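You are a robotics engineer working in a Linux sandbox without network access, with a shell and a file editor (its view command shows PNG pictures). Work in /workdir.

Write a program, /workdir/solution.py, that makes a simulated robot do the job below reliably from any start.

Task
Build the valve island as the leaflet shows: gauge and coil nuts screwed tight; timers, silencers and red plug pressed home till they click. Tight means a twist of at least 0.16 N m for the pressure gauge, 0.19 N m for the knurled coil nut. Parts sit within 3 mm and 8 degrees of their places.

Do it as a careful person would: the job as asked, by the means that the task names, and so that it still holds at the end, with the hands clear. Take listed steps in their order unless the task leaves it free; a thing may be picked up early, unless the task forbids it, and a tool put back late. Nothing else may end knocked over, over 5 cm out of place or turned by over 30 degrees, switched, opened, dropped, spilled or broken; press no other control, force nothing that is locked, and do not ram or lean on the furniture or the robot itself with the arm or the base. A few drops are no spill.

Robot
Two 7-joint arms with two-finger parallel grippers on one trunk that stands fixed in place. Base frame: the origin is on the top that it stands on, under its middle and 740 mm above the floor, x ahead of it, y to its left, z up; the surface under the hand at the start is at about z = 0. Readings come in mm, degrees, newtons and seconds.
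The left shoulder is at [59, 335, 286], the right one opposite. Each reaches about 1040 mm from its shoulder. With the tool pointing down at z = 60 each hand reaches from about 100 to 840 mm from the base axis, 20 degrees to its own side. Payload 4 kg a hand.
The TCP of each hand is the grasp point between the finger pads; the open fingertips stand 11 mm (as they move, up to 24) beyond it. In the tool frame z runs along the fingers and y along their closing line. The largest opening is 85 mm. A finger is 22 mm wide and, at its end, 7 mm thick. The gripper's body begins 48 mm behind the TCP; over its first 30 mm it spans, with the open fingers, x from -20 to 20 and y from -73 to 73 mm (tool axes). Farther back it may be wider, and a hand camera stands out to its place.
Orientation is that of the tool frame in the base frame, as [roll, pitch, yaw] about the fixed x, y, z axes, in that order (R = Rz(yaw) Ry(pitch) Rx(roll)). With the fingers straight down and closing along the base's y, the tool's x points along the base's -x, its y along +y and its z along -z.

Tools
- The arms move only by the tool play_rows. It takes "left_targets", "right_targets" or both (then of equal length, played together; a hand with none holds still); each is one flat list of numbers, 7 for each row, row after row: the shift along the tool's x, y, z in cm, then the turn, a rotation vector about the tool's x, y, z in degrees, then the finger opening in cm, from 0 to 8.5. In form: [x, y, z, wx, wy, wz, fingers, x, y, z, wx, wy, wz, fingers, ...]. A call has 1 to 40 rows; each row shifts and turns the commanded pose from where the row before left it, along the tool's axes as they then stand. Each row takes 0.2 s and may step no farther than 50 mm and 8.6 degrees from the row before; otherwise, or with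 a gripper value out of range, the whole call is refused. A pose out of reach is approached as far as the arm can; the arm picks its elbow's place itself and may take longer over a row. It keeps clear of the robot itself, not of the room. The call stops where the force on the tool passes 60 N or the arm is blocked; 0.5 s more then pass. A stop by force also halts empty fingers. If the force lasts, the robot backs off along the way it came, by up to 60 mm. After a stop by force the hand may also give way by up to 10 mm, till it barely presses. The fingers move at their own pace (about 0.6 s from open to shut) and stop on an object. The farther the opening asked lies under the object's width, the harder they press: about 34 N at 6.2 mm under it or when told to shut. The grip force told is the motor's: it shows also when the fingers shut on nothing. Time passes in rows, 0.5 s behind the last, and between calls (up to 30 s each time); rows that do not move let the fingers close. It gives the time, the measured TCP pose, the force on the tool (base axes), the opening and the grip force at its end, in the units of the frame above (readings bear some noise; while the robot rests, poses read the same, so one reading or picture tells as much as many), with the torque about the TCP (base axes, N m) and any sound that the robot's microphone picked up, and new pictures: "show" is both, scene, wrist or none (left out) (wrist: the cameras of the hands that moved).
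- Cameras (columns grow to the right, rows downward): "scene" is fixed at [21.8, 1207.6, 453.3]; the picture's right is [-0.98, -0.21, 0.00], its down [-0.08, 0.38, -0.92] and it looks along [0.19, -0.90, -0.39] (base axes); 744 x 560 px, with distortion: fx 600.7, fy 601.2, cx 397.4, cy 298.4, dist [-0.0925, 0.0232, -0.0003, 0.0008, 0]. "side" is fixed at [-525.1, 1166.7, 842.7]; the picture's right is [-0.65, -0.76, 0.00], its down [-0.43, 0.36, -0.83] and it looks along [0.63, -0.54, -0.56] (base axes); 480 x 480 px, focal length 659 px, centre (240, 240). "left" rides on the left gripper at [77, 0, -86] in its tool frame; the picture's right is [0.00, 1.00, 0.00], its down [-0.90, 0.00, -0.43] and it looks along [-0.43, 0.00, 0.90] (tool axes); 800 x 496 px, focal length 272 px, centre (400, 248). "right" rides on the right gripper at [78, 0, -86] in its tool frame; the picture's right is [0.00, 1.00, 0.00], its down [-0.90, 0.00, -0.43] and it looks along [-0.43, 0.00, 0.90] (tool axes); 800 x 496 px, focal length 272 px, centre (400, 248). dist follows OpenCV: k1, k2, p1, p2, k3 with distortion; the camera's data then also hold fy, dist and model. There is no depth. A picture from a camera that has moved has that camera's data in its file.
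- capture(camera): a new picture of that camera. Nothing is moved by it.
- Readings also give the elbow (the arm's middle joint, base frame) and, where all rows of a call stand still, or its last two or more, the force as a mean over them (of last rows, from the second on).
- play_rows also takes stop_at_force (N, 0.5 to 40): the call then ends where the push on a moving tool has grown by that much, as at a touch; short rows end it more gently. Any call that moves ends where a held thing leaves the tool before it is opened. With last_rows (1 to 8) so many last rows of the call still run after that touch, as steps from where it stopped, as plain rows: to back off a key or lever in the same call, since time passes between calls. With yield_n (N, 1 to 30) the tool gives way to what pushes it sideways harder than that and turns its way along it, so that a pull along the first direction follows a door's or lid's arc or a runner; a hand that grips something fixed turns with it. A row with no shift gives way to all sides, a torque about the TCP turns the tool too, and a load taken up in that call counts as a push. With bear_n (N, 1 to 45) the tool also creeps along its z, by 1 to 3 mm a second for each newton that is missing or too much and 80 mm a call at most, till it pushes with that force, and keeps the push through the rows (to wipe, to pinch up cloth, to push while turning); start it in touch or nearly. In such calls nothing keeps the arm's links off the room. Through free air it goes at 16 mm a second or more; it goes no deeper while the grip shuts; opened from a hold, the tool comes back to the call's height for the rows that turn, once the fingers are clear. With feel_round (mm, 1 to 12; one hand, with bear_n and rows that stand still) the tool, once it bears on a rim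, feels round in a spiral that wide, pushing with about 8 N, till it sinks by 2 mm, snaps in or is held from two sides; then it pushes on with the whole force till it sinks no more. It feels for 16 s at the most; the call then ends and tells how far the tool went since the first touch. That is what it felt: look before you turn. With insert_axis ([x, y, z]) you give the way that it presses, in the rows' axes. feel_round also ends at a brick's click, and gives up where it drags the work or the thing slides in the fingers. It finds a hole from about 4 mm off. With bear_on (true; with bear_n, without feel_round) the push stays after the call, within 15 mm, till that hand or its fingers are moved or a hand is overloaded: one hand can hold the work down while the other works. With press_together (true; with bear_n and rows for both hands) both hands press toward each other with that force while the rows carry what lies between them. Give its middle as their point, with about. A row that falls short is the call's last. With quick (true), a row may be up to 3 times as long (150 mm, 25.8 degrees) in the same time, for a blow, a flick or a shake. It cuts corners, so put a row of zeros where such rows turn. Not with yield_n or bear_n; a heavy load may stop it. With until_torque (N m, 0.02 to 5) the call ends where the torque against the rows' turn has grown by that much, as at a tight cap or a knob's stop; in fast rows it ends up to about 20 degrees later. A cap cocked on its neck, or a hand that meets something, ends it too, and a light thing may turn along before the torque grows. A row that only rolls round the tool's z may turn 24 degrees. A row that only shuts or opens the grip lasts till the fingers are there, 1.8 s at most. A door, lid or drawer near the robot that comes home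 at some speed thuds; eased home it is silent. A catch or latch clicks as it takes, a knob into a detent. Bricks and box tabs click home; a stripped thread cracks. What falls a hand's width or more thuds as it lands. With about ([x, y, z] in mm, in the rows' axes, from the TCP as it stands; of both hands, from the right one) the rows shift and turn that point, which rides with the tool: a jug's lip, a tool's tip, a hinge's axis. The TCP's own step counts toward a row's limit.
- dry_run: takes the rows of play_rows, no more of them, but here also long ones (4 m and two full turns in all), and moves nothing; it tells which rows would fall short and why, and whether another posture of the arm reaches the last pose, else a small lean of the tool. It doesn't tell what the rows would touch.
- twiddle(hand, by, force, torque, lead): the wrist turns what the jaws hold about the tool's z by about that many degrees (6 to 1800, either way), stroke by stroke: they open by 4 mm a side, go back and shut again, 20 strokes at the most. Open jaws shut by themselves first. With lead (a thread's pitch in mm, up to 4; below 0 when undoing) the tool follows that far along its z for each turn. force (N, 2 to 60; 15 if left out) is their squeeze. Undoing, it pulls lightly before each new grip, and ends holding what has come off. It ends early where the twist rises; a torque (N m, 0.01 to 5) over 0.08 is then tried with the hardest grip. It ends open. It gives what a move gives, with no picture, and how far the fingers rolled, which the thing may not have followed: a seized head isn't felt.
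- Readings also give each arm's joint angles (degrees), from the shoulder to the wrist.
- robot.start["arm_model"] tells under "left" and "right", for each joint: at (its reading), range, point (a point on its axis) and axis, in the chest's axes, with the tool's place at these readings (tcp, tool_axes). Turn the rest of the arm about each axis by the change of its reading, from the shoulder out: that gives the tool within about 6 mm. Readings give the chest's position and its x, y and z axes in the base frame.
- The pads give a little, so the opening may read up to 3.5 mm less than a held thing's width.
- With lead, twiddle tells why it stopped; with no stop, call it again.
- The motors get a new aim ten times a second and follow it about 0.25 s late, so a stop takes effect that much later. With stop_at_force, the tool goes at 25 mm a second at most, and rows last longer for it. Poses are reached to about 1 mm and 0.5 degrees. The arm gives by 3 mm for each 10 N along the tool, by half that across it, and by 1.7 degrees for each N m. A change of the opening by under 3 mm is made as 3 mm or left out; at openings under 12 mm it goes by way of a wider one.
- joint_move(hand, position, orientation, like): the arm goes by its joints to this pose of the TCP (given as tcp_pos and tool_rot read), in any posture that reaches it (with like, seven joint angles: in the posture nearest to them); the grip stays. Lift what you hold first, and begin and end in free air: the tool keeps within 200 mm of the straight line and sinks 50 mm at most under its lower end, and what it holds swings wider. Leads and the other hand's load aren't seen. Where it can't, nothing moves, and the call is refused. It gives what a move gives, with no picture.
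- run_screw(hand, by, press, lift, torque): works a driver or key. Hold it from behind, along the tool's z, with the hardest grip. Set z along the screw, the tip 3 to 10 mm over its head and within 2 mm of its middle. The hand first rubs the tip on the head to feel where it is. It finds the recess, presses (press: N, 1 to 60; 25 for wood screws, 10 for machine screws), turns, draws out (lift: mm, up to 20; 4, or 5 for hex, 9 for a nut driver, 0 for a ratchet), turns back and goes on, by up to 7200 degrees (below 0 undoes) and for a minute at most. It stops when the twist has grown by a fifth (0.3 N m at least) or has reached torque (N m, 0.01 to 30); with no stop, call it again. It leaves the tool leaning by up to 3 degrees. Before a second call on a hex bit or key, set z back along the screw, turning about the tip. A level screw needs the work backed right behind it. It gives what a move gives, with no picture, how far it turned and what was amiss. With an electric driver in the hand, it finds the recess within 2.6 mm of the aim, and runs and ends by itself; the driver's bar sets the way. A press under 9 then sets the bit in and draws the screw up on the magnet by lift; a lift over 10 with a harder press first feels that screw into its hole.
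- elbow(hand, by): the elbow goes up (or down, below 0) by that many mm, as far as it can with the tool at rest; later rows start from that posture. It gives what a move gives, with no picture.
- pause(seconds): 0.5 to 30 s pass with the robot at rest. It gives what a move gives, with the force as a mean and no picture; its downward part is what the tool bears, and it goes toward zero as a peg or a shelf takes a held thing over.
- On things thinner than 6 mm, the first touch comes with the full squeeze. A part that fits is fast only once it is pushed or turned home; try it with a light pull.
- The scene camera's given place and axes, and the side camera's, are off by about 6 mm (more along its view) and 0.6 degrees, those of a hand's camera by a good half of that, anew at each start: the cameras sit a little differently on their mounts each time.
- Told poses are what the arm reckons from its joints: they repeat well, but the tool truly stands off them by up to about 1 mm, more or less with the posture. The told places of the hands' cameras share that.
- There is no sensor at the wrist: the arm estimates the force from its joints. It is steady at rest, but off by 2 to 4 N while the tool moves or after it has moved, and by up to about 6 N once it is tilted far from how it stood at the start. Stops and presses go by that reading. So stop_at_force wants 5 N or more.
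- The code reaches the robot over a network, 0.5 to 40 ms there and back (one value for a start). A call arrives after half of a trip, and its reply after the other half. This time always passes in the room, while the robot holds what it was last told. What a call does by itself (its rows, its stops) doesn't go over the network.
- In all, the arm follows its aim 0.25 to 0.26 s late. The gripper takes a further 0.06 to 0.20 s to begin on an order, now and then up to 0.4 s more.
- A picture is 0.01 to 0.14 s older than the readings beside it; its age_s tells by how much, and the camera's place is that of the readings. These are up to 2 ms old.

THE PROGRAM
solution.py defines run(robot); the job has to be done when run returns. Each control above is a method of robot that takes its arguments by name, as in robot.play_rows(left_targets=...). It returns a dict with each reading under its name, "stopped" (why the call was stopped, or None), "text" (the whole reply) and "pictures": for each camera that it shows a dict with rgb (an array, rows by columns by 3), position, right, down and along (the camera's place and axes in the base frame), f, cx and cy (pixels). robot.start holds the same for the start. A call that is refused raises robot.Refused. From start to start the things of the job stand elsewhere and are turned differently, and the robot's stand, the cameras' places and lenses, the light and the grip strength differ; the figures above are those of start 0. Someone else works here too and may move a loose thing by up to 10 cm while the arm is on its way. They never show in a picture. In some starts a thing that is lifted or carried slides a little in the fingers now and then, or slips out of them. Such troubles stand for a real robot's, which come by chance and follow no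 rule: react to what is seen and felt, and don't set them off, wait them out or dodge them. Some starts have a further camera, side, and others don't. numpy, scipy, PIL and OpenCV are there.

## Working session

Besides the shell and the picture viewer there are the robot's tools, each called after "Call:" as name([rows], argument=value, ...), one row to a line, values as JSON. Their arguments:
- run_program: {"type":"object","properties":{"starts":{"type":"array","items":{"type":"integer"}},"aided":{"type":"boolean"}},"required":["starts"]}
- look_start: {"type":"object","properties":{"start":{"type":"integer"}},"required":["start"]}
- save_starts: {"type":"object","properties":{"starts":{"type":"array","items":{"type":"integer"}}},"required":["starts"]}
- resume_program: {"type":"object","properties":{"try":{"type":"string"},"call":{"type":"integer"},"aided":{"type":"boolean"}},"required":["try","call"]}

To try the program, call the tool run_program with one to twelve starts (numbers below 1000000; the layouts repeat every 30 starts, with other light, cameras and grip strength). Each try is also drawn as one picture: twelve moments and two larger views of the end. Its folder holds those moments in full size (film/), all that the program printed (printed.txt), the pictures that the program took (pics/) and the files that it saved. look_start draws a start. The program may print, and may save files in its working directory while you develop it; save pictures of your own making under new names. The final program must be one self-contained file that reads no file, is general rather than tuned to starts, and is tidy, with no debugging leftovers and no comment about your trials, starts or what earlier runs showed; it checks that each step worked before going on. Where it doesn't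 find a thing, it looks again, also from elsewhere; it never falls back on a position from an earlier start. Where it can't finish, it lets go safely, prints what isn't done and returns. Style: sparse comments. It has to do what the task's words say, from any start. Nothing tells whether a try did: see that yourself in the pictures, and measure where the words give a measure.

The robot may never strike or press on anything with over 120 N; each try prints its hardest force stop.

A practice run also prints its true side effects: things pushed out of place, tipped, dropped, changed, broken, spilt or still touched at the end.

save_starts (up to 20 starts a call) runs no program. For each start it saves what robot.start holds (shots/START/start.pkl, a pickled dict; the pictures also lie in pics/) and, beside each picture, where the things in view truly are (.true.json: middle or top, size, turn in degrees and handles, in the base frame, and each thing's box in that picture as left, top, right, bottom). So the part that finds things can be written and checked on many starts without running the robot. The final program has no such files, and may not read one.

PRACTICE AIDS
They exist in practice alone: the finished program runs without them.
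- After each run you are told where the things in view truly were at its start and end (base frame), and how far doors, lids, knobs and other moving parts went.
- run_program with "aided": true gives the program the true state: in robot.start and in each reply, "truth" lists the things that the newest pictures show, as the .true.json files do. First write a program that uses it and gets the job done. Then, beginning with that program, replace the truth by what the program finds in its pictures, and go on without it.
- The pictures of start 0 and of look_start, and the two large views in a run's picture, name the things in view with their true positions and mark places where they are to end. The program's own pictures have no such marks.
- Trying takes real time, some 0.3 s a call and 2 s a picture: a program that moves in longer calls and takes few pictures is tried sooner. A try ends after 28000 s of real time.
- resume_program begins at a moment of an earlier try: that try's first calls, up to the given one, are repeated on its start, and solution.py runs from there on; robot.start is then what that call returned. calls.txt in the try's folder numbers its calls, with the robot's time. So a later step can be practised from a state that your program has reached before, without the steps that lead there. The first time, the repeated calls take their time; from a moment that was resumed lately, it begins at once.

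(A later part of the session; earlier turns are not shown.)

```bash
cd /workdir; cat src/50_arm.py src/60_plan.py
```

```text
# ---------------------------------------------------------------- moving

LINKS = 420.8, 314.3, 309.5
LOWEST, HIGHEST, EASE = np.array([[-105, -25, 25, -115, 12, -170], [170, 115, 143.5, 115, 112, 170], [10, 10, 6, 25, 12, 25]])
NEVER = 1000.0
HOVER = 55.0
GIVE = 0.4
TIGHT = 0.35
# The robot keeps its arms' columns clear of a hand as if that were wide open: balls by tool x, y, z and radius.
HULL = np.array([[0, 55, -63, 21], [0, -55, -63, 21], [0, 38, 0, 17], [0, -38, 0, 17], [0, 0, 0, 17],
                 [-36, 0, -98, 26], [80, 0, -97, 23], [30, 0, -155, 55], [0, 0, -240, 60]])


def off_columns(poses):
    balls = HULL[:, :3] @ np.swapaxes(poses[..., :2, :3], -1, -2) + poses[..., None, :2, 3]
    return np.min([length(balls - column) - HULL[:, 3] - 50 for column in COLUMNS], (0, -1))


def stand_off(pose):
    away = min(pose[:2, 3] - COLUMNS, key=length)
    return shifted(pose, np.append(70 * unit(away), 0))


class Relief:
    """How high things stand over the bench: as they are, and with a narrow, a fair and a wide margin round them."""
    MARGINS, CORNER, SHAPE = (0.5, 1.5, 5, 15), np.array([-400, -1000]), np.array([1400, 2200])

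    def __init__(self, things):
        self.layers = np.full((4, *self.SHAPE), 10, np.int16)  # In tenths of a millimetre.
        solids = [apply(thing.pose, corners) for thing in things for corners in thing.body.corners]
        for corners in sorted(solids, key=lambda c: c[:, 2].max()):
            hull = cv2.convexHull(np.round(corners[:, :2] - self.CORNER)[:, ::-1].astype(np.int32))
            for layer, margin in zip(self.layers, self.MARGINS):
                height = 10 * (corners[:, 2].max() + margin)
                cv2.fillConvexPoly(layer, hull, height)
                cv2.polylines(layer, [hull], True, height, max(1, round(2 * margin) - 1))

    def under(self, poses, cloud):
        """The heights of a cloud's points at some poses, and those of the layers there."""
        points = cloud @ np.swapaxes(poses[:, :3, :3], 1, 2) + poses[:, None, :3, 3]
        i, j = np.moveaxis(np.clip(points[..., :2] - self.CORNER + 0.5, 0, self.SHAPE - 1).astype(int), -1, 0)
        return points[..., 2], self.layers[:, i, j] / np.float32(10)

    def overlaps(self, poses, cloud):
        """For each pose and margin: how many points of a cloud are too low."""
        return np.vstack([np.less(*self.under(some, cloud)).sum(-1).T for some in np.array_split(poses, 1 + len(poses) // 200)])

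    def clear(self, poses, cloud, tight=False):
        """Which poses are fit for travel, even over a part that isn't known; tight ones may pass close by the trunk."""
        z, (_, narrow, _, wide) = self.under(poses, cloud)
        return (z > np.where(tight & (wide > 1000), np.maximum(narrow, 100), np.maximum(wide, 55))).all(-1)


class Arm:
    """One arm. It is planned as if its elbow stayed upright, which leaves six joints."""

    def __init__(self, robot, side):
        self.robot, self.side, self.last = robot, side, robot.start
        self.outward = 1 if side == "left" else -1
        self.shoulder = robot.start["chest position"] + 60 * X + 330 * self.outward * Y
        self.camera = Camera(robot.start["pictures"][side], self.pose)
        self.aim, self.opening = self.pose, 85.0
        self.failed_poses, self.clicked, self.toll = [], False, 0
        self.part = self.grasp = self.width = None

    def reading(self, name):
        return self.last[f"{self.side}_{name}"]

    @property
    def pose(self):
        return frame(Rotation.from_euler("xyz", self.reading("tool_rot"), degrees=True).as_matrix(), self.reading("tcp_pos"))

    @property
    def carried(self):
        """Where the held part is."""
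        return self.pose @ inv(self.grasp)

    @property
    def cloud(self):
        if self.part:
            return np.vstack([hand(self.width, self.width).cloud, apply(inv(self.grasp), self.part.body.cloud)])
        return hand(self.opening, self.opening).cloud

    def joints(self, poses):
        upper, fore, rest = LINKS
        v = poses[..., :3, 3] - rest * poses[..., :3, 2] - self.shoulder
        elbow = np.arccos(np.clip((length(v) ** 2 - upper ** 2 - fore ** 2) / (2 * upper * fore), -1, 1))
        lift = np.arctan2(length(v[..., :2]), v[..., 2]) - np.arctan2(fore * np.sin(elbow), upper + fore * np.cos(elbow))
        swing, lift, elbow = np.degrees([np.arctan2(v[..., 1], v[..., 0]), lift, elbow])
        M = np.swapaxes(rot(Z, swing) @ rot(Y, lift + elbow), -1, -2) @ poses[..., :3, :3]
        wrist = np.arctan2(M[..., 1, 2], M[..., 0, 2]), np.arccos(M[..., 2, 2].clip(-1, 1)), np.arctan2(-M[..., 2, 1], M[..., 2, 0])
        return np.stack([swing, lift, elbow, *np.degrees(wrist)], -1)

    def tool(self, joints):
        swing, lift, elbow, twist, bend, roll = np.moveaxis(joints, -1, 0)
        upper = rot(Z, swing) @ rot(Y, lift)
        fore = upper @ rot(Y, elbow)
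        R = fore @ rot(Z, twist) @ rot(Y, bend) @ rot(Z, roll + 180)
        return frame(R, self.shoulder + sum(link * axes[..., 2] for link, axes in zip(LINKS, (upper, fore, R))))

    def above(self, bearing, reach, z):
        """The easy pose at a place given from the shoulder: fingers down, camera outward."""
        return frame(rot(Z, bearing + 180) @ DOWN, self.shoulder * [1, 1, 0] + rot(Z, bearing) @ [reach, 0, z])

    def strain(self, poses):
        joints = self.joints(poses) * [self.outward, 1, 1, 1, 1, 1]
        room = np.concatenate([np.minimum(joints - LOWEST, HIGHEST - joints) / EASE, off_columns(poses)[..., None] / 15], -1)
        cost = np.sum(4 * ramp(room, 1, 0) ** 2 + NEVER * (room < 0), -1)
        for failed in self.failed_poses:
            far, turn = apart(poses, failed)
            cost = cost + 50 * (far < 100) * (turn < 25)
        return cost

    def way_to(self, poses):
        """Roughly the seconds that it takes to get there."""
        far, _ = apart(poses, self.aim)
        return np.maximum(far / 200, abs(self.joints(poses) - self.joints(self.aim)).max(-1) / 40)

    def swing(self, A, B):
        """Poses from A to B, a row apart, with the joints turning evenly."""
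        a, b, fine = self.joints(A), self.joints(B), np.linspace(0, 1, 61)
        poses = self.tool(a + np.outer(fine, b - a))
        far, turn = apart(poses[:-1], poses[1:])
        rows = np.cumsum([0, *np.maximum(far / 45, turn / 7.8)])
        return self.tool(a + np.outer(np.interp(np.linspace(0, rows[-1], int(rows[-1]) + 2), rows, fine), b - a))

    def route(self, A, B, relief, tight):
        """Up, across and down again, no higher than needed; None if there is no such way."""
        cloud, ends = self.cloud, []
        for end in (A, B):
            poses = shifted(end, np.outer([0, 20, 45, 75, 110, 160, 220], Z))
            ends.append(poses[relief.clear(poses, cloud, tight) & (self.joints(poses)[:, 2] > 15)])
        for start, stop in sorted(product(*ends), key=lambda pair: pair[0][2, 3] + pair[1][2, 3]):
            across = self.swing(start, stop)
            if relief.clear(across, cloud, tight).all() and off_columns(across).min() > min(4, *off_columns(np.array([A, B])) - 1):
                up, down = line(A, start) + [start], [stop] + line(stop, B)
                return up * int(start[2, 3] > A[2, 3]) + list(across[1:]) + down * int(stop[2, 3] > B[2, 3])

    def path(self, goal, relief):
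        """A route to a pose, if need be by way of an easy one, or of some that stand off a column."""
        bearings = np.linspace(self.joints(self.aim)[0], self.joints(goal)[0], 3)[[1, 0, 2]]
        vias = [[self.above(bearing, reach, z)] for reach, z in ((420, 200), (520, 250), (380, 380), (230, 300)) for bearing in bearings]
        first, last = ([stand_off(end)] * int(off_columns(end) < 20) for end in (self.aim, goal))
        vias += [first + via + last for via in [[]] + vias if first + last]
        for tight, via in product((False, True), [[]] + vias):
            stations = [self.aim, *via, goal]
            legs = [self.route(A, B, relief, tight) for A, B in zip(stations, stations[1:])]
            if all(legs):
                return sum(legs, [])

    def straighten(self, anyway=False):
        """Puts the arm right where its elbow has swung far out, or its wrist has bent or rolled the other way."""
        if abs(self.reading("joint angles")[2]) > 50:
            self.last = self.robot.elbow(hand=self.side, by=400)
            note("played", self, [self.aim], {}, quiet=True)
        self.aim, real, planned = self.pose, self.reading("joint angles"), self.joints(self.pose)
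        if anyway or abs(real[2]) > 75 or real[5] < 0 or abs(real[6] * self.outward - planned[5]) > 180:
            high = self.above(np.clip(planned[0], -50, 50), 330, 330)
            self.shift(max(230 - self.aim[2, 3], 0) * Z)
            self.go(frame(self.aim[:3, :3], high[:3, 3]))
            like = np.insert(self.joints(high), 2, 0) * [-self.outward, 1, 1, 1, self.outward, 1, self.outward]
            angles = Rotation.from_matrix(high[:3, :3]).as_euler("xyz", degrees=True)
            with suppress(self.robot.Refused):
                self.last = self.robot.joint_move(hand=self.side, position=high[:3, 3].tolist(), orientation=angles.tolist(), like=like.tolist())
            note("played", self, [high], {}, quiet=True)
            self.aim = self.pose

    def travel(self, goal, relief):
        """Goes to a pose; where that fails, it comes back the way it went."""
        self.straighten()
        start, poses = self.aim, self.path(goal, relief)
        if poses and not self.play(poses) and max(np.divide(apart(self.pose, goal), (8, 4))) < 1:
            return
        if poses:
            behind = [start, *poses][:np.add(*apart(np.array(poses), self.pose)).argmin() + 1]
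            self.play(line(self.aim, behind[-1]) + behind[-2::-1])
        self.failed_poses.append(goal)
        if len(self.failed_poses) % 3 == 2:
            self.straighten(anyway=True)
        raise Setback(f"the {self.side} hand didn't get to its place")

    def play(self, poses, **options):
        """Leads the commanded pose through these poses; gives the reason if that was stopped."""
        for first in range(0, len(poses), 40):
            some = np.array(poses[first:first + 40])
            steps = inv(np.array([self.aim, *some[:-1]])) @ some
            rows = np.column_stack([steps[:, :3, 3] / 10, rotvec(steps[:, :3, :3]), np.full(len(some), self.opening / 10)])
            self.last = self.robot.play_rows(**{self.side + "_targets": rows.round(5).ravel().tolist()}, **options)
            self.clicked |= any(sound in self.last["text"] for sound in ("heard: snap", "heard: click"))
            astray = max(np.divide(apart(self.pose, some[-1]), (4, 2))) > 1 + 0.15 * length(self.reading("force"))
            note("played", self, some, options, quiet=True)
            self.aim = self.pose if self.last["stopped"] or astray else some[-1]
            if self.part and self.reading("grip_width") < self.width - 7:
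                name, self.part = self.part.kind.name, None
                raise Setback(f"the {name} slipped out of the fingers")
            if self.last["stopped"] or astray:
                return self.last["stopped"] or (first + 40 < len(poses) and "fell short")

    def go(self, pose, step=45.0, **options):
        return self.play(line(self.aim, pose, step), **options)

    def shift(self, by, step=45.0, **options):
        return self.go(shifted(self.aim, by), step, **options)

    def steer(self, point, step=45.0, **options):
        """Shifts the hand so that the held part's tip, or else the TCP, comes to a point."""
        self.aim = frame(self.aim[:3, :3], self.pose[:3, 3])
        return self.shift(point - (self.carried if self.part else self.pose)[:3, 3], step, **options)

    def feel(self, radius, force):
        """Presses straight down and feels round for a hole."""
        self.play([self.aim] * 3, bear_n=force, feel_round=radius, insert_axis=(-self.aim[2, :3]).round(4).tolist())
        self.aim = shifted(self.pose, -GIVE * max(self.reading("force")[2], 0) * Z)

    def set_fingers(self, opening):
        self.opening = min(opening, 85.0)
        self.play([self.aim])

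    def release(self):
        play, self.part = self.part.kind.play, None
        self.set_fingers(self.width + play - 1)

    def look(self):
        picture = self.robot.capture(camera=self.side)["pictures"][self.side]
        view = View(self.camera, self.pose, self.reading("grip_width"), picture["rgb"])
        note("looked", self, view, picture, quiet=True)
        return view


# ---------------------------------------------------------------- choosing grasps

Grip = namedtuple("Grip", "cost arm part tool width play fitting push", defaults=[None])
TILTS = 0, -8, 8, -15, 15, -22, 22, -30, 30, -43, 43


def effort(arm, tools, widths, relief, play=10):
    """The cost of gripping or letting go at these poses; NEVER or more where that can't be done."""
    widths = np.broadcast_to(widths, tools.shape[:-2])
    cost = arm.toll + (lean(tools) / 20) ** 2 + NEVER * ((lean(tools) > 68) | (abs(tools[..., 2, 1]) > 0.2))
    good = cost < NEVER
    cost[good] += np.maximum(arm.strain(tools[good]), arm.strain(shifted(tools[good], 90 * Z)))
    for width in np.unique(widths):
        good = (cost < NEVER) & (widths == width)
        cost[good] += np.sqrt(relief.overlaps(tools[good], hand(width + play, width).cloud)) @ (NEVER, 45, 3, 0.6)
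    return cost


def pinches(part):
    """Any ways to get hold of a part by two opposite spots, if only at an end or a corner: poses, widths and costs."""
    points, found = apply(part.pose, part.body.skin(part.body.radius / 16)[0]), []
    axis = next(axis for axis in part.pose[:3, 2::-1].T if abs(axis[2]) < 0.7)
    spots = grid(np.linspace(-1, 1, 49) * (part.body.radius + 6), np.arange(2, points[:, 2].max() - 4, part.body.radius / 5))
    turns = np.arange(0, 180, 15) if part.kind.round and abs(part.pose[2, 2]) > 0.7 else np.array([-7, 0, 7, 83, 90, 97])
    for level, tilt, roll in product(rot(Z, turns) @ unit(axis * [1, 1, 0]), TILTS, (0, -11, 11)):
        sideways = np.cross(level, Z)
        R = rot(level, tilt) @ np.column_stack([-sideways, level, -Z]) @ rot(X, roll)
        local = points @ R
        tips = (part.middle * [1, 1, 0] + np.outer(spots[:, 0], sideways) + np.outer(spots[:, 1] + 11 * abs(R[2, 0]), Z)) @ R
        depth = np.minimum(11 - abs(local[:, 0] - tips[:, :1]), tips[:, 2:] - local[:, 2])
        contacts, holds = [], []
        for side in (1, -1):
            reach = np.where(depth > -1.5, side * local[:, 1], -np.inf)
            touching = (reach > reach.max(1, keepdims=True) - 0.25) & (depth > 0)
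            contacts.append(touching @ local / np.maximum(touching.sum(1, keepdims=True), 1))
            holds.append((depth * touching).max(1))
        span, hold = contacts[0] - contacts[1], np.minimum(*holds)
        skew = length(span[:, ::2]) / np.maximum(span[:, 1], 1)
        tips[:, 1] = (contacts[0] + contacts[1])[:, 1] / 2
        for i in np.nonzero((hold > 2.5) & (skew < 0.25) & (span[:, 1] > 5) & (span[:, 1] < 75))[0]:
            width = round(span[i, 1])
            tool = frame(R, R @ (tips[i] - fingertip(width) * Z))
            cost = 40 * skew[i] + 15 * ramp(hold[i], 6.5, 2.5) + abs(roll) / 3 + length((contacts[0][i] - part.middle @ R)[::2]) / 5
            found += [(tool @ frame(rot(Z, flip)), width, cost + 15 * (width < 10)) for flip in (0, 180)]
    return [np.array(column) for column in zip(*found)]


def touches(point):
    """Poses that put the shut fingertips down on a point."""
    turns = np.array([rot(Z, turn) @ rot(Y, tilt) @ DOWN for turn, tilt in product(range(0, 360, 15), (0, -10, 10, -20, 20))])
    tips = fingertip(0) * Z - 9 * np.sign(turns[:, 2:, 0].round(2)) * X
    return frame(turns, point - np.einsum("nij,nj->ni", turns, tips))


def hemmed_in(part, arms, things, coming):
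    """Whether it will be much harder to get hold of a part once some more things stand there."""
    tools, widths, cost = pinches(part)
    others = [thing for thing in things if thing is not part]
    now, later = (min((effort(arm, tools, widths, relief, 5) + cost).min() for arm in arms)
                  for relief in (Relief(others), Relief(others + coming)))
    note("hemmed", part.kind.name, part.middle, now, later)
    return min(now, 200) + 12 < later


def spread_out(points, count):
    """The numbers of some points that lie far from each other."""
    chosen = [length(points - points.mean(0)).argmax()]
    while len(chosen) < min(count, len(points)):
        chosen.append(length(points[:, None] - points[chosen]).min(1).argmax())
    return chosen


class Planner:
    """Finds the cheapest way of a part to a free seat: by way of the bench if it has to be turned or passed on."""
    DETOUR = 40.0

    def __init__(self, parts, seats, base, arms, things):
        self.parts, self.kind, self.seats, self.base, self.arms, self.things = parts, parts[0].kind, seats, base, arms, things
        self.relief = Relief([thing for thing in things if [thing] != parts])

    def tools(self, poses, grasps):
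        return poses[:, None, None] @ self.kind.twins[:, None] @ grasps

    def seating(self, arm, grasps, widths):
        """Costs by seat, twin and grasp; a thread wants room for a first turn."""
        cost = effort(arm, self.tools(shifted(self.seats, self.kind.short * Z), grasps), widths, self.relief, self.kind.play)
        if self.kind.thread:
            cost = cost + np.mean([np.roll(cost, steps, 1) for steps in range(1, 9)], 0).clip(max=15)
        return cost

    @cached_property
    def stops(self):
        """Poses on free spots of the bench in which the part may be put down."""
        spots = apply(self.base, grid(range(-200, 201, 25), range(-240, 141, 25), [0]))
        room = lifted(np.vstack([SIDES * r for r in np.linspace(0, self.kind.body.radius + 5, 5)]), 2)
        spots = spots[(self.relief.overlaps(frame(p=spots), room)[:, -1] == 0) & (spots[:, 0] > 140)]
        lies = self.kind.lies(self.kind.rests[sorted({*range(len(self.kind.rests[:2])), *(self.kind.resting(part.pose) for part in self.parts)})], 30)
        return np.concatenate([shifted(lies, spot) for spot in spots[spread_out(spots, 20)]])

    @cached_property
    def direct(self):
        """For each arm and grasp: the cost of going straight to a seat."""
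        kind = self.kind
        return {arm: self.seating(arm, kind.grasps, kind.widths).min((0, 1)) + NEVER * ~kind.fitting for arm in self.arms}

    @cached_property
    def detours(self):
        """With up to four stops: the cost from each stop on, and for each arm and grasp the whole cost."""
        tools = self.tools(self.stops, self.kind.grasps)
        there = {arm: effort(arm, tools, self.kind.widths, self.relief).min(1) for arm in self.arms}
        onward = self.direct
        for _ in range(4):
            value = self.DETOUR + np.min([(there[arm] + onward[arm]).min(1) for arm in self.arms], 0)
            onward = {arm: np.minimum(self.direct[arm], (there[arm] + value[:, None]).min(0)) for arm in self.arms}
        return value, onward

    def shove(self, part, relief):
        """The best Grip that only pushes a part elsewhere, with the side of the shut fingers."""
        foot, radius, found = part.foot + 3 * Z, part.body.radius, []
        before = Relief(self.things)
        for way in lifted(SIDES[::2], 0):
            there, push = shifted(part.pose, [30 * way]), (radius + 28) * way
            grasps = self.tools(there, self.kind.grasps)
            then = min(400, *((effort(arm, grasps, self.kind.widths, relief) + self.detours[1][arm]).min() for arm in self.arms))
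            then += np.sqrt(relief.overlaps(shifted(there, 2 * Z), part.body.cloud))[0] @ (8, 4, 2, 1)
            for aside, arm in product((0, -radius / 2, radius / 2), self.arms):
                tools = touches(foot - (radius + 16) * way + aside * np.cross(way, Z))
                cost = np.max([effort(arm, shifted(tools, share * push), 0, relief if share else before, 0) for share in (0, 0.5, 1)], 0)
                found.append(Grip(cost.min() + 4 * self.DETOUR + then, arm, part, tools[cost.argmin()], 0, 0, False, push))
        return min(found, key=lambda grip: grip.cost)

    def pick(self, busy):
        """The best Grip to begin with."""
        kind, parts, best = self.kind, self.parts, []
        reliefs = [Relief([thing for thing in self.things if thing is not part]) for part in parts]

        def consider(options, play, onward):
            for part, relief in zip(parts, reliefs):
                tools, widths, cost, fitting = options(part)
                for arm in self.arms:
                    total = effort(arm, tools, widths, relief, play) + cost + onward[arm] + 0.4 * arm.way_to(tools) + 15 * (arm is not busy)
                    i = np.unravel_index(total.argmin(), total.shape)
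                    best.append(Grip(total[i], arm, part, tools[i], widths[i[-1]], play, fitting[i[-1]]))
            return min(grip.cost for grip in best)

        def proper(part):
            return self.tools(part.pose[None], kind.grasps)[0], kind.widths, 0, kind.fitting

        def makeshift(part):
            tools, widths, cost = pinches(part)
            onward = self.detours[0][kind.resting(self.stops) == kind.resting(part.pose)].min()
            return tools, widths, cost + onward, np.zeros(len(tools), bool)

        if consider(proper, 10, self.direct) > self.DETOUR and consider(proper, 10, self.detours[1]) > 2 * self.DETOUR:
            if consider(makeshift, 5, dict.fromkeys(self.arms, 10)) > 5 * self.DETOUR:
                best += map(self.shove, parts, reliefs)
        grip = min(best, key=lambda grip: grip.cost)
        note("pick", grip.arm.side, kind.name, grip.part.middle, "cost", grip.cost, grip.tool, grip.arm.joints(grip.tool).round(), grip.push, grip.width, grip.play)
        if grip.cost >= NEVER:
            raise Setback(f"there is no way to take the {kind.name} where it lies")
        return grip

    def put(self, arm, to_seat):
        """The pose to bring the held part to, and whether that is a seat."""
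        grasp = arm.grasp[None]
        poses = self.seats
        cost = self.seating(arm, grasp, arm.width)[..., 0] + NEVER * (not to_seat)
        if cost.min() > self.DETOUR:
            poses = np.concatenate([poses, self.stops])
            there = np.min([effort(arm, self.tools(shifted(self.stops, drop * Z), grasp), arm.width, self.relief)[..., 0] + 25 * drop
                            for drop in (0, 3, 12)], 0)
            cost = np.vstack([cost, there + self.detours[0][:, None].clip(max=NEVER / 2)])
        tools = self.tools(poses, grasp)[:, :, 0]
        place, twin = np.unravel_index((cost + 0.4 * arm.way_to(tools)).argmin(), cost.shape)
        note("put", place < len(self.seats), poses[place], "cost", cost[place, twin], tools[place, twin], arm.joints(tools[place, twin]).round())
        if cost[place, twin] >= NEVER:
            raise Setback(f"there is no place to put the {self.kind.name}")
        return poses[place] @ self.kind.twins[twin], place < len(self.seats)
```

```bash
cd /workdir; cat src/70_job.py
```

```text
# ---------------------------------------------------------------- what is known of the bench

class Station:
    """The manifold, what stands round it, the parts that have been found, and the pictures that are still true."""

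    def __init__(self):
        self.base, self.fitted, self.loose, self.views = None, [], [], []
        self.pending = None  # A seat on which a part stands that isn't fast yet.

    @property
    def things(self):
        placed = (MANIFOLD, RACK, SURROUNDINGS) if self.base is not None else ()
        return [Thing(TRUNK, frame())] + [Thing(body, self.base) for body in placed] + self.fitted + self.loose

    def hiders(self, but=None):
        return [thing for thing in self.things if thing.body is not SURROUNDINGS and thing is not but]

    def free_seats(self, kind):
        seats = self.base @ kind.seats
        return np.array([seat for seat in seats if all(part.kind is not kind or apart(part.pose, seat)[0] > 10 for part in self.fitted)])

    def coming(self, kind, own=False):
        """What will be fitted before the parts of a kind, and perhaps those too."""
        return [Thing(other.body, seat) for other in ORDER[:ORDER.index(kind) + own] for seat in self.free_seats(other)]

    def at_hand(self, kind):
        return [part for part in self.loose if part.kind is kind]

    def missing(self, kind):
        return len(kind.seats) - sum(part.kind is kind for part in self.fitted + self.loose)

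    def cells(self, step):
        """A grid of points on the bench, the manifold and the rack."""
        xs, ys = (np.arange(*limits, step) for limits in BENCH)
        points = lifted(grid(xs, ys), 0)
        for body in (MANIFOLD, RACK):
            points[body.distance(points + 10 * Z) < 0, 2] = body.bulk[0, 6]
        return apply(self.base, points).reshape(len(xs), len(ys), 3)

    def bench_colour(self, views):
        points = self.cells(20).reshape(-1, 3)
        return np.median(np.vstack([view.image[view.pixels(points[view.sees(points + Z, self.hiders())])] for view in views]), 0)

    def detect(self, least):
        """Adds those missing parts that the pictures show with some least score."""
        cells = self.cells(3)
        points = cells.reshape(-1, 3) + 10 * Z
        ours = SURROUNDINGS.distance(apply(inv(self.base), points)) > 0
        visible = np.array([view.sees(points, self.hiders()) & ours for view in self.views])
        for kind in filter(self.missing, ORDER):
            masks = visible.reshape(-1, *cells.shape[:2])
            for part, _ in find_parts(kind, self.missing(kind), self.views, self.hiders(), cells, masks, least):
                if all(thing.body.distance(apply(inv(thing.pose), part.middle[None]))[0] > 2 for thing in self.hiders()):
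                    note("found", kind.name, part.middle, part.pose, _)
                    self.loose.append(part)
                    near = length(points - part.middle) < 150
                    visible[:, near] &= ~np.array([part.hides(points[near], view.eye, 2) for view in self.views])

    def base_in(self, view, held=()):
        """The manifold's pose as one picture has it, which takes up the arm's own small errors."""
        things = [thing for thing in self.hiders() if thing.body is not MANIFOLD] + list(held)
        base, share = fit(MANIFOLD, self.base, [view], things, (0.6, 0.6, 0.3, 0.02, 0.02, 0.1))
        note("local base", base[:3, 3] - self.base[:3, 3], share)
        return base if share > 0.15 else self.base


# ---------------------------------------------------------------- the job

class Job:
    def __init__(self, robot):
        self.robot, self.station = robot, Station()
        self.arms = [Arm(robot, side) for side in ("left", "right")]
        self.arm, self.troubles = None, (Setback, robot.Refused, ValueError, IndexError)

    def travel(self, goal):
        self.arm.travel(goal, Relief(self.station.things))

    def park(self, arm):
        goal = arm.above(80 if arm.side == "left" else -30, 340, 400)
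        if apart(arm.aim, goal)[0] > 20:
            arm.travel(goal, Relief(self.station.things))

    def use(self, arm):
        if arm is not self.arm:
            self.park(next(other for other in self.arms if other is not arm))
            self.arm = arm
        if self.station.base is not None and not arm.camera.calibrated:
            self.calibrate()

    # ------------------------------------------------------------ looking

    def find_station(self):
        station = self.station
        bases = [find_manifold(View(arm.camera, arm.pose, 85, self.robot.start["pictures"][arm.side]["rgb"])) for arm in self.arms]
        station.base = next((base for base in bases if base is not None), None)
        for number, bearing, reach in ((0, 15, 280), (0, 50, 360), (0, -15, 360), (1, 62, 620), (0, 75, 440), (1, 30, 420)):
            if station.base is None:
                self.use(self.arms[number])
                self.travel(self.arm.above(bearing, reach, 380))
                station.base = find_manifold(self.arm.look())
        if station.base is None:
            raise Setback("the manifold is nowhere to be seen")
        main, other = sorted(self.arms, key=lambda arm: abs(length((arm.shoulder - station.base[:3, 3])[:2]) - 450))
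        main.toll, other.toll = 0, 8
        self.use(main)
        return True

    def viewpoints(self, targets, distances):
        """Poses from which the hand's camera looks at some points: steeply, or else from the side."""
        arm, relief = self.arm, Relief(self.station.things)
        for tilts, farther in (((-15, 0, 20), 0), ((-30, 0, 35, 50), 40), ((-45, -30, 45, 60), 120)):
            poses = []
            for target, distance, turn, tilt in product(targets, distances, range(0, 360, 30), tilts):
                R = rot(Z, turn) @ rot(Y, tilt) @ DOWN
                poses.append(frame(R, target - R @ ((distance + farther) * unit(Z - 0.2 * X) + arm.camera.mount[:3, 3])))
            poses = np.array(poses)
            poses = poses[(arm.strain(poses) < 3) & (off_columns(poses) > 25) & relief.clear(shifted(poses, -10 * Z), arm.cloud)]
            if len(poses) >= 4:
                return poses
        raise Setback(f"the {arm.side} hand finds no place to look from")

    def look_from(self, poses):
        views, poses = [], list(poses)
        while poses:
            with suppress(Setback):
                self.travel(poses.pop(self.arm.way_to(np.array(poses)).argmin()))
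                views.append(self.arm.look())
        return views

    def calibrate(self):
        """Looks at the manifold from all round, to learn where it is and how the camera sits."""
        station, camera = self.station, self.arm.camera
        first = not any(arm.camera.calibrated for arm in self.arms)
        views = []
        for distances, count in (((280,), 4), ((170, 190), 3)):
            poses = self.viewpoints([apply(station.base, TOP * Z)], distances)
            views += self.look_from(poses[spread_out(np.hstack([(poses @ camera.mount)[:, :3, 3], 100 * poses[:, :3, 0]]), count)])
        if len(views) < 4:
            raise Setback(f"the {self.arm.side} hand can't get to look at the manifold")
        camera.white = station.bench_colour(views)
        things = [thing for thing in station.hiders() if thing.body is not MANIFOLD]
        slack = (10, 10, 0.3, 0.05, 0.05, 2) if first else (1, 1, 0.3, 0.02, 0.02, 0.1)
        fits = [calibrate(camera, views, station.base, things, slack, guess) for guess in grid((-3, 3), (-3, 3), (-10, 0, 10))]
        note("  guesses", np.array([f[2] for f in fits]))
        camera.mount, base, share = max(fits, key=lambda f: f[2])
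        note("calibrated", base, np.degrees(base[1, 0]), (inv(camera.told) @ camera.mount)[:3, 3], rotvec((inv(camera.told) @ camera.mount)[:3, :3]), share, camera.white)
        if share < 0.35:
            camera.mount = camera.told
            raise Setback("the pictures of the manifold don't agree")
        camera.calibrated = True
        station.base = base if first else station.base
        station.views += views

    def survey(self, count, near):
        """Looks where the bench has been seen least, and most of all near a point if one is given."""
        station, arm = self.station, self.arm
        points, things = station.cells(25).reshape(-1, 3) + 8 * Z, station.hiders()

        def sharpness(view):
            return view.sees(points, things) * ramp(length(points - view.eye), 550, 180)

        need = np.exp(-2.0 * sum(map(sharpness, station.views), np.zeros(len(points))))
        targets = apply(station.base, grid((-200, -20, 160), (-200, 0, 190), [0]))
        if near is not None:
            need *= 1 + 30 * ramp(length((points - near)[:, :2]), 190, 90)
            targets = [*targets, near * [1, 1, 0]]
        poses = self.viewpoints(targets, (230, 310))
        gains = np.array([sharpness(View(arm.camera, pose, arm.opening)) for pose in poses])
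        chosen = []
        for _ in range(count):
            chosen.append((gains @ need / (1 + 0.02 * arm.way_to(poses))).argmax())
            need *= np.exp(-2.0 * gains[chosen[-1]])
        station.views = station.views[-8:] + self.look_from(poses[chosen])

    def search(self, kinds, near=None):
        """Looks for the missing parts until all are found or enough has been tried."""
        station = self.station
        for attempt in range(4):
            if any(map(station.missing, kinds)):
                self.survey(3, near if attempt < 2 else None)
                station.detect(FAIR if attempt < 3 else FAINT)

    def forget(self, part, why):
        self.station.loose.remove(part)
        raise Setback(f"the {part.kind.name} {why}")

    def confirm(self, part):
        """Measures a loose part again from close by, and which side it rests on."""
        view, kind = self.arm.look(), part.kind
        pose, score = refit(part, view, self.station.hiders(but=part))
        note("confirm", kind.name, apply(pose, kind.body.middle) - part.middle, apart(pose, part.pose)[1], score)
        if score < FAINT:
            self.station.views = [view]
            self.forget(part, "isn't where it was seen")
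        part.pose = min(settled(kind.body, pose) @ kind.twins, key=lambda twin: apart(twin, part.pose)[1])

    def measure_grasp(self, view, things=()):
        """Corrects where the held part sits: about as gripped, slid along the fingers, or swung. Tells whether by much."""
        arm = self.arm
        kind, tool, expected = arm.part.kind, view.tool[:3, :3], view.tool @ inv(arm.grasp)
        was_up = expected[:3, :3] @ arm.part.pose[2, :3]
        level = unit(np.cross(tool[:, 1], was_up))
        axes = np.column_stack([level, tool[:, 1], np.cross(level, tool[:, 1])])
        middle, fits = apply(expected, kind.body.middle), []
        for x in (0, -2.5, 2.5):
            pose, score = judged(kind, shifted(expected, x * level), [view], things, (1, 0.2, 0.4, 0.3, 1, 0.3), axes=axes, doubt=200)
            fits.append((pose, score / (1 + 0.2 * length(apply(pose, kind.body.middle) - middle))))
        for z in (-3.5, 3.5):
            pose, score = judged(kind, shifted(expected, z * tool[:, 2]), [view], things, (0.6, 0.2, 1, 0.3, 1, 0.3), axes=tool, doubt=200)
            fits.append((pose, score / 1.45))
        poses = turned(expected, tool[:, 1], np.arange(-40, 41, 10), apply(view.tool, 15 * Z))
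        shifts = grid(np.arange(-10, 11, 2), [0], np.arange(-10, 11, 2)) @ tool.T
        pose, score = best_pose(kind, poses, shifts, [view], things, (3, 0.2, 3, 0.3, 6, 0.3), axes=tool, doubt=200)
        fits.append((pose, score / 1.75))
        pose, _ = max(fits, key=lambda f: f[1])
        note("in hand", (apply(pose, kind.body.middle) - middle) @ tool, rotvec(pose[:3, :3] @ expected[:3, :3].T) @ tool, 100 * np.array([f[1] for f in fits]), "SLID" * int(np.argmax([f[1] for f in fits]) > 2))
        arm.grasp = inv(pose) @ view.tool
        return max(np.divide(apart(pose, expected), (6, 6))) > 1

    def height_over(self, kind, seat):
        """How far a part stands above its seat, or None if it isn't there from here or from elsewhere."""
        station, views = self.station, [self.arm.look()]
        for again in (True, False):
            local = station.base_in(views[-1], [Thing(kind.body, seat)]) @ inv(station.base) @ seat
            fits = [judged(kind, shifted(local, z * Z), views[-1:], station.hiders(), (0.3, 0.3, 3, 0.5, 0.5, 1))
                    for z in np.arange(0, min(kind.entry, 14) + 1, 2.5)]
            pose, score = max(fits, key=lambda f: f[1])
            note("height", kind.name, (pose - local)[:3, 3], apart(pose, local)[1], score)
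            if score > FAIR:
                return pose[2, 3] - local[2, 3]
            if again:
                points = apply(seat, kind.body.cloud)
                poses = self.viewpoints([points.mean(0)], (170, 230))
                seen = [View(self.arm.camera, pose, self.arm.opening).sees(points, station.hiders()).mean() for pose in poses]
                views += self.look_from(poses[np.argsort(0.01 * self.arm.way_to(poses) - seen)[:1]])

    # ------------------------------------------------------------ handling

    def planner(self, parts, more=()):
        station = self.station
        return Planner(parts, station.free_seats(parts[0].kind), station.base, self.arms, [*station.things, *more])

    def fetch(self, parts):
        """Picks up one of some parts; tells whether it is held in a way that suits its seat."""
        station = self.station
        for _ in range(3):
            grip = self.planner(parts).pick(self.arm)
            self.use(grip.arm)
            arm, part, grasp = grip.arm, grip.part, inv(grip.part.pose) @ grip.tool
            arm.opening = min(grip.width + grip.play, 85) or 35
            self.travel(shifted(grip.tool, HOVER * Z))
            self.confirm(part)
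            tool = part.pose @ grasp
            relief = Relief([thing for thing in station.things if thing is not part])
            if max(np.divide(apart(tool, grip.tool), (12, 12))) < 1 and effort(arm, tool[None], grip.width, relief, grip.play)[0] < NEVER:
                break
        else:
            self.forget(part, "doesn't look the same twice")
        if grip.push is not None:
            arm.set_fingers(0)
        arm.go(shifted(tool, 42 * Z))
        for height in (14, 5, 0):
            if arm.steer(tool[:3, 3] + height * Z, 5, stop_at_force=9):
                break
        station.views = []
        if arm.pose[2, 3] > tool[2, 3] + 2.5:
            arm.failed_poses.append(tool)
            self.forget(part, "can't be reached: the fingers met something")
        if grip.push is not None:
            arm.shift(grip.push, 3, stop_at_force=12)
            self.forget(part, "was hemmed in, and has been pushed aside")
        arm.set_fingers(0)
        if not -4.5 < arm.reading("grip_width") - grip.width < 3:
            arm.set_fingers(grip.width + grip.play)
            self.forget(part, "isn't between the fingers")
        station.loose.remove(part)
        arm.part, arm.width = part, grip.width
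        arm.grasp = grasp @ frame(p=(inv(tool) @ arm.pose)[:3, 3] * [1, 0, 1])
        return grip.fitting

    def carry(self, to_seat):
        """Brings the held part over a seat or a free spot; gives the pose it is to get there, and whether that is a seat."""
        arm, station = self.arm, self.station
        for _ in range(3):
            goal, seated = self.planner([arm.part], station.coming(arm.part.kind)).put(arm, to_seat)
            self.travel(shifted(goal @ arm.grasp, (arm.part.kind.entry + 12 if seated else 45) * Z))
            view = arm.look()
            if not self.measure_grasp(view):
                break
            to_seat = False
        if seated:
            goal = station.base_in(view, [Thing(arm.part.body, arm.carried)]) @ inv(station.base) @ goal
        arm.go(frame((goal @ arm.grasp)[:3, :3], arm.aim[:3, 3]))
        return goal, seated

    def put_down(self, goal):
        arm, part = self.arm, self.arm.part
        for height, step in ((25, 45), (6, 5), (-1.5, 1.5)):
            if arm.steer(goal[:3, 3] + height * Z, step, stop_at_force=6 if height < 0 else 9):
                break
        part.pose = settled(part.body, shifted(arm.carried, (goal - arm.carried)[2, 3] * Z))
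        blocked = arm.carried[2, 3] > goal[2, 3] + 8
        if blocked:
            raise Setback(f"something is in the way of the {part.kind.name}")
        arm.release()
        self.station.loose.append(part)
        arm.shift(HOVER * Z)

    def enter(self, seat):
        """Sets the held part's tip into what takes it, feeling round if it lands on the rim."""
        arm, kind = self.arm, self.arm.part.kind
        mouth = seat[:3, 3] + kind.entry * Z
        for height in (6, 2.5):
            arm.steer(mouth + height * Z, 3, stop_at_force=8)
        for radius in (0, 0, 0, 2, 3, 4):
            if radius:
                arm.feel(radius, 9)
            else:
                arm.steer(mouth - (kind.lead + 3) * Z, 1.2 if kind.lead < 10 else 2.5, stop_at_force=6)
            note("enter", (arm.carried[:3, 3] - mouth), "felt" * bool(radius))
            if radius and kind.clicks and self.measure_grasp(arm.look(), self.station.hiders()):
                break
            if mouth[2] - arm.carried[2, 3] > kind.lead:
                return
        arm.steer(mouth + 12 * Z)
        raise Setback(f"the {kind.name} doesn't find its way in")

    def push(self, depth, force):
        """Pushes straight down by a depth, and on up to a force; then eases off."""
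        arm = self.arm
        if not arm.go(shifted(arm.pose, -(depth + GIVE * force) * Z), 1.3, stop_at_force=force):
            arm.go(arm.pose)

    def press_home(self, kind, seat, height):
        """Presses on a part's top with the shut fingers."""
        arm, tools = self.arm, touches(seat[:3, 3] + kind.body.extent(Z) * Z)
        cost = effort(arm, shifted(tools, 2 * Z), 0, Relief(self.station.things), 0) + 0.4 * arm.way_to(tools)
        if cost.min() >= NEVER:
            raise Setback(f"there is no room to press the {kind.name}")
        tool, arm.opening = tools[cost.argmin()], 0
        self.travel(shifted(tool, (height + 25) * Z))
        for above in (10, 4):
            arm.steer(tool[:3, 3] + (height + above) * Z, 4, stop_at_force=9)
        self.push(height + 5, 36)
        arm.shift(HOVER * Z)

    def strokes(self, tools, width, centre):
        """The best of some poses to begin a clockwise stroke from, and how far it may go."""
        turns = np.arange(0, 301, 15)
        poses = turned(tools[:, None], Z, -turns, centre)
        cost, rolls = effort(self.arm, poses, width, Relief(self.station.things)), self.arm.joints(poses)[..., 5]
        room = np.cumprod((cost < min(cost.min() + 14, NEVER)) & (abs(np.diff(rolls, prepend=rolls[:, :1])) < 45), 1)
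        merit = room.sum(1) / (1 + lean(tools) / 15) - (cost * room).sum(1) / np.maximum(room.sum(1), 1) / 4
        return tools[merit.argmax()], turns[max(room[merit.argmax()].sum() - 1, 0)]

    def twist(self, degrees, step, pitch, centre, **options):
        """Shuts the fingers and turns them clockwise; gives how far, and whether that was stopped."""
        arm, self.arm.opening = self.arm, 0
        angles = np.linspace(0, degrees, int(np.ceil(degrees / step)) + 1)
        poses = shifted(turned(arm.aim, Z, -angles, centre), np.outer(-angles / 360 * pitch, Z))
        stopped = arm.play(poses, quick=bool(step > 8.5), **options)
        return angles[apart(poses, arm.pose)[1].argmin()], bool(stopped)

    def screw_home(self, kind, seat, left):
        """Screws a part down till it stops the hand again and again, or the fingers slip round it.

        Tells whether it stopped where its thread should end.
        """
        arm, pitch, centre = self.arm, kind.thread[0], seat[:3, 3]
        width, axial = kind.widths[0], kind.grasps[kind.grasps[:, 2, 2] < -0.85]
        start, room = self.strokes((shifted(seat, Z) @ kind.twins[:, None] @ axial).reshape(-1, 4, 4), width, centre)
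        if room < 45:
            raise Setback(f"there is no room to turn the {kind.name}")
        arc, stops, misses, arm.opening = turned(start, Z, -np.arange(0, room + 1, 5), centre), 0, 0, width + 10
        if arm.aim[2, 3] > start[2, 3] + 15 or apart(arm.aim, arc)[1].min() > 6:
            arm.travel(shifted(start, 35 * Z), Relief(self.station.things + [Thing(kind.body, shifted(seat, kind.entry * Z))]))
            arm.go(start, 5, stop_at_force=12)

        def stroke(degrees, step, **options):
            arm.play([arm.aim, *arc[:apart(arc, arm.aim)[1].argmin() + 1][::4][::-1]], quick=True)
            if apart(arm.pose, start)[0] > 1.5:
                arm.aim = arm.pose
                arm.go(start)
            turned_by, stopped = self.twist(min(degrees, room), step, pitch, centre, **options)
            held, arm.opening = abs(arm.reading("grip_width") - width) < 4, width + 10
            note("stroke", turned_by, stopped, left - turned_by, arm.reading("wrist_torque"), arm.reading("finger_force"), "MISS" * (not held), "LAST" * (not options))
            if not held:
                arm.set_fingers(width + 10)
            return turned_by * held, stopped and held, held

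        while stops < (3 if left < 300 else 6) and left > -600 and misses < 2:
            fast = not stops and (kind is NUT or left > room + 250)
            turned_by, stopped, held = stroke(120 if stops else room, 24 if fast else 7.5, until_torque=TIGHT)
            left, stops, misses = left - turned_by, (stops * (turned_by < 45) + 1) * stopped, (misses + 1) * (not held)
        # The hand turns back a little after a stop by torque, so the last turn has none: the fingers slip instead.
        slipped = 0
        while slipped < 100 and misses < 2:
            turned_by, _, held = stroke(150, 7.5)
            slipped, misses = slipped + max(turned_by, 15) * held, (misses + 1) * (not held)
        arm.set_fingers(width + 10)
        if misses:
            self.station.pending = None
            raise Setback(f"the {kind.name} didn't stay on its seat")
        return stops == 3

    def mount(self, seat):
        """Sets the held part on its seat and lets go; gives the degrees that it still has to be turned."""
        arm, kind = self.arm, self.arm.part.kind
        self.enter(seat)
        arm.clicked, left = False, kind.thread and kind.thread[1]
        if kind.thread:
            room = min(self.strokes(arm.aim[None], arm.width, seat[:3, 3])[1], 300 / (1 + lean(arm.aim) / 20))
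            left -= self.twist(room, 8, kind.thread[0], seat[:3, 3], until_torque=TIGHT)[0]
        elif kind.short:
            arm.steer(seat[:3, 3] + kind.short * Z, 1.3, stop_at_force=8)
        elif kind.clicks:
            self.push(arm.carried[2, 3] - seat[2, 3], 28)
            if not arm.clicked and arm.carried[2, 3] > seat[2, 3] + 4:
                arm.feel(3, 25)
            if not arm.clicked and arm.carried[2, 3] > seat[2, 3] + kind.entry - 2.5:
                arm.shift(15 * Z)
                raise Setback(f"the {kind.name} doesn't go in")
        note("let go at", arm.carried[2, 3] - seat[2, 3], arm.clicked)
        arm.release()
        return left

    def fasten(self, kind, seat, left):
        """Screws or presses home a part that stands on its seat; where no stop or click tells of that, it looks."""
        arm, station = self.arm, self.station
        station.pending = seat
        for attempt in range(4):
            home = self.screw_home(kind, seat, left) if kind.thread else arm.clicked or not kind.clicks
            if arm.aim[2, 3] < seat[2, 3] + kind.body.extent(Z) + 35:
                arm.shift(HOVER * Z)
            height = 0 if home else self.height_over(kind, seat)
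            if height is None:
                station.pending = None
                raise Setback(f"the {kind.name} didn't stay on its seat")
            if home or height < 2 and (kind.thread or attempt > 1):
                station.fitted.append(Thing(kind.body, seat, kind))
                station.pending, arm.failed_poses = None, []
                return
            if kind.thread:
                left = height / kind.thread[0] * 360
            else:
                self.press_home(kind, seat, height)
        raise Setback(f"the {kind.name} doesn't go home")

    def advance(self, kind):
        """Brings a part of a kind to its seat, or a step nearer; tells whether all of the kind are fitted."""
        station = self.station
        if station.pending is None:
            self.search([kind], self.arm.pose[:3, 3])
        if station.pending is None and station.at_hand(kind):
            strays = [part for part in station.at_hand(kind) if part.middle[2] > TOP]
            goal, seated = self.carry(self.fetch(strays[:1] or station.at_hand(kind)))
            if seated:
                self.fasten(kind, goal, self.mount(goal))
            else:
                self.put_down(goal)
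        else:
            taken = (seat for seat in station.free_seats(kind) if self.height_over(kind, seat) is not None)
            seat = next(taken, None) if station.pending is None else station.pending
            if seat is None:
                raise Setback(f"no {kind.name} is to be seen")
            self.arm.clicked = False
            self.fasten(kind, seat, kind.thread and kind.thread[1])
        return not len(station.free_seats(kind))

    def make_way(self):
        """Moves off a part that the growing island would hem in; tells whether there is none left."""
        station = self.station
        self.search(ORDER)
        for part in station.loose:
            near = MANIFOLD.distance(apply(inv(station.base), part.middle[None]))[0] < 40
            if near and hemmed_in(part, self.arms, station.things, station.coming(part.kind, own=True)):
                self.fetch([part])
                self.put_down(self.carry(False)[0])
                return False
        return True

    def get_clear(self):
        """Puts down what the hand holds, and lifts it out of the work."""
        arm = self.arm
        if arm and arm.part:
            self.put_down(self.carry(False)[0])
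        elif arm and arm.aim[2, 3] < 125:
            arm.shift(HOVER * Z)

    def persist(self, step, tries):
        """Repeats a step until it tells that it is done; tells whether that came about."""
        for _ in range(tries):
            note("checkpoint", self)
            try:
                if self.arm and self.arm.part:
                    self.get_clear()
                if step():
                    return True
            except self.troubles as trouble:
                note("trouble", __import__("traceback").format_exc() if not isinstance(trouble, Setback) else "")
                print(f"Trying again: {trouble}.")
                with suppress(*self.troubles):
                    self.get_clear()
        return False

    def build(self):
        if self.persist(self.find_station, 3):
            self.persist(self.make_way, 5)
            for kind in ORDER:
                if not self.persist(partial(self.advance, kind), 9 + 4 * len(kind.seats)):
                    break

    def finish(self):
        """Takes both hands clear, and says what isn't done."""
        for arm in self.arms:
            with suppress(*self.troubles):
                if arm.part:
                    arm.shift(-arm.aim[2, 3] * Z, 5, stop_at_force=6)
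                    arm.release()
                self.park(arm)
        for kind in ORDER:
            count = len(kind.seats) - sum(part.kind is kind for part in self.station.fitted)
            if count:
                print(f"Not done: {count} of {len(kind.seats)}, {kind.name}.")


def run(robot):
    job = Job(robot)
    note("begin", job)
    try:
        job.build()
    finally:
        job.finish()
```

```bash
cd /workdir; cat w/ed.py; cat build.py; cat src/../w/devhead.py 2>/dev/null | head -5; ls w; ls
```

```text
def sub(f,a,b,n=1):
    f='/workdir/'+(f if '/' in f else __import__('glob').glob('/workdir/src/%s*'%f)[0][9:])
    s=open(f).read(); assert s.count(a)>=1,(f,a); assert n==0 or s.count(a)==n,(f,a,s.count(a)); open(f,'w').write(s.replace(a,b))
import sys,glob,re
src=''.join(open(f).read() for f in sorted(glob.glob('/workdir/src/*.py')))
if sys.argv[1]=='final':
    src=''.join(l for l in src.splitlines(True) if not l.lstrip().startswith('note('))
else:
    src+=open('/workdir/w/devtail.py').read()
    for extra in sys.argv[2:]: src+='\n'+(open(extra).read() if extra.endswith('.py') else extra)+'\n'
compile(src,'solution.py','exec');open('/workdir/solution.py','w').write(src);print(len(src.splitlines()),'lines')
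a.png
allplan.sh
b.png
cent.py
dev.py
devtail.py
e1.py
e2.py
e3.py
e4.py
e5.py
ed.py
fit2.py
fitman.py
fitparts.py
grip.py
lg.sh
load.py
mast.py
mont.py
mounts.pkl
o.png
old_body.py
p0.txt
p1.txt
plan0.txt
sh.py
src_018
src_019
src_023
src_024
src_031
stat_enter.py
t1.py
t2.py
t3.py
t_cal.py
t_cal2.py
t_cal8.py
t_dbg.py
t_dbg2.py
t_dbg3.py
t_det.py
t_hand.py
t_hand2.py
t_man.py
t_mem.py
t_model.py
t_p13.py
t_p13b.py
t_p13c.py
t_plan.py
t_rest.py
t_seat.py
t_seat2.py
top.py
tri.py
v.py
x_dry.py
x_probe.py
x_tight.py
build.py
exp1.py
exp2.py
exp3.py
exp4.py
exp5.py
exp6.py
exp7.py
exp8.py
lib0.py
lib1.py
lib2.py
lib_fit.py
m.png
pics
runs
shots
solution.py
src
start0
w
```

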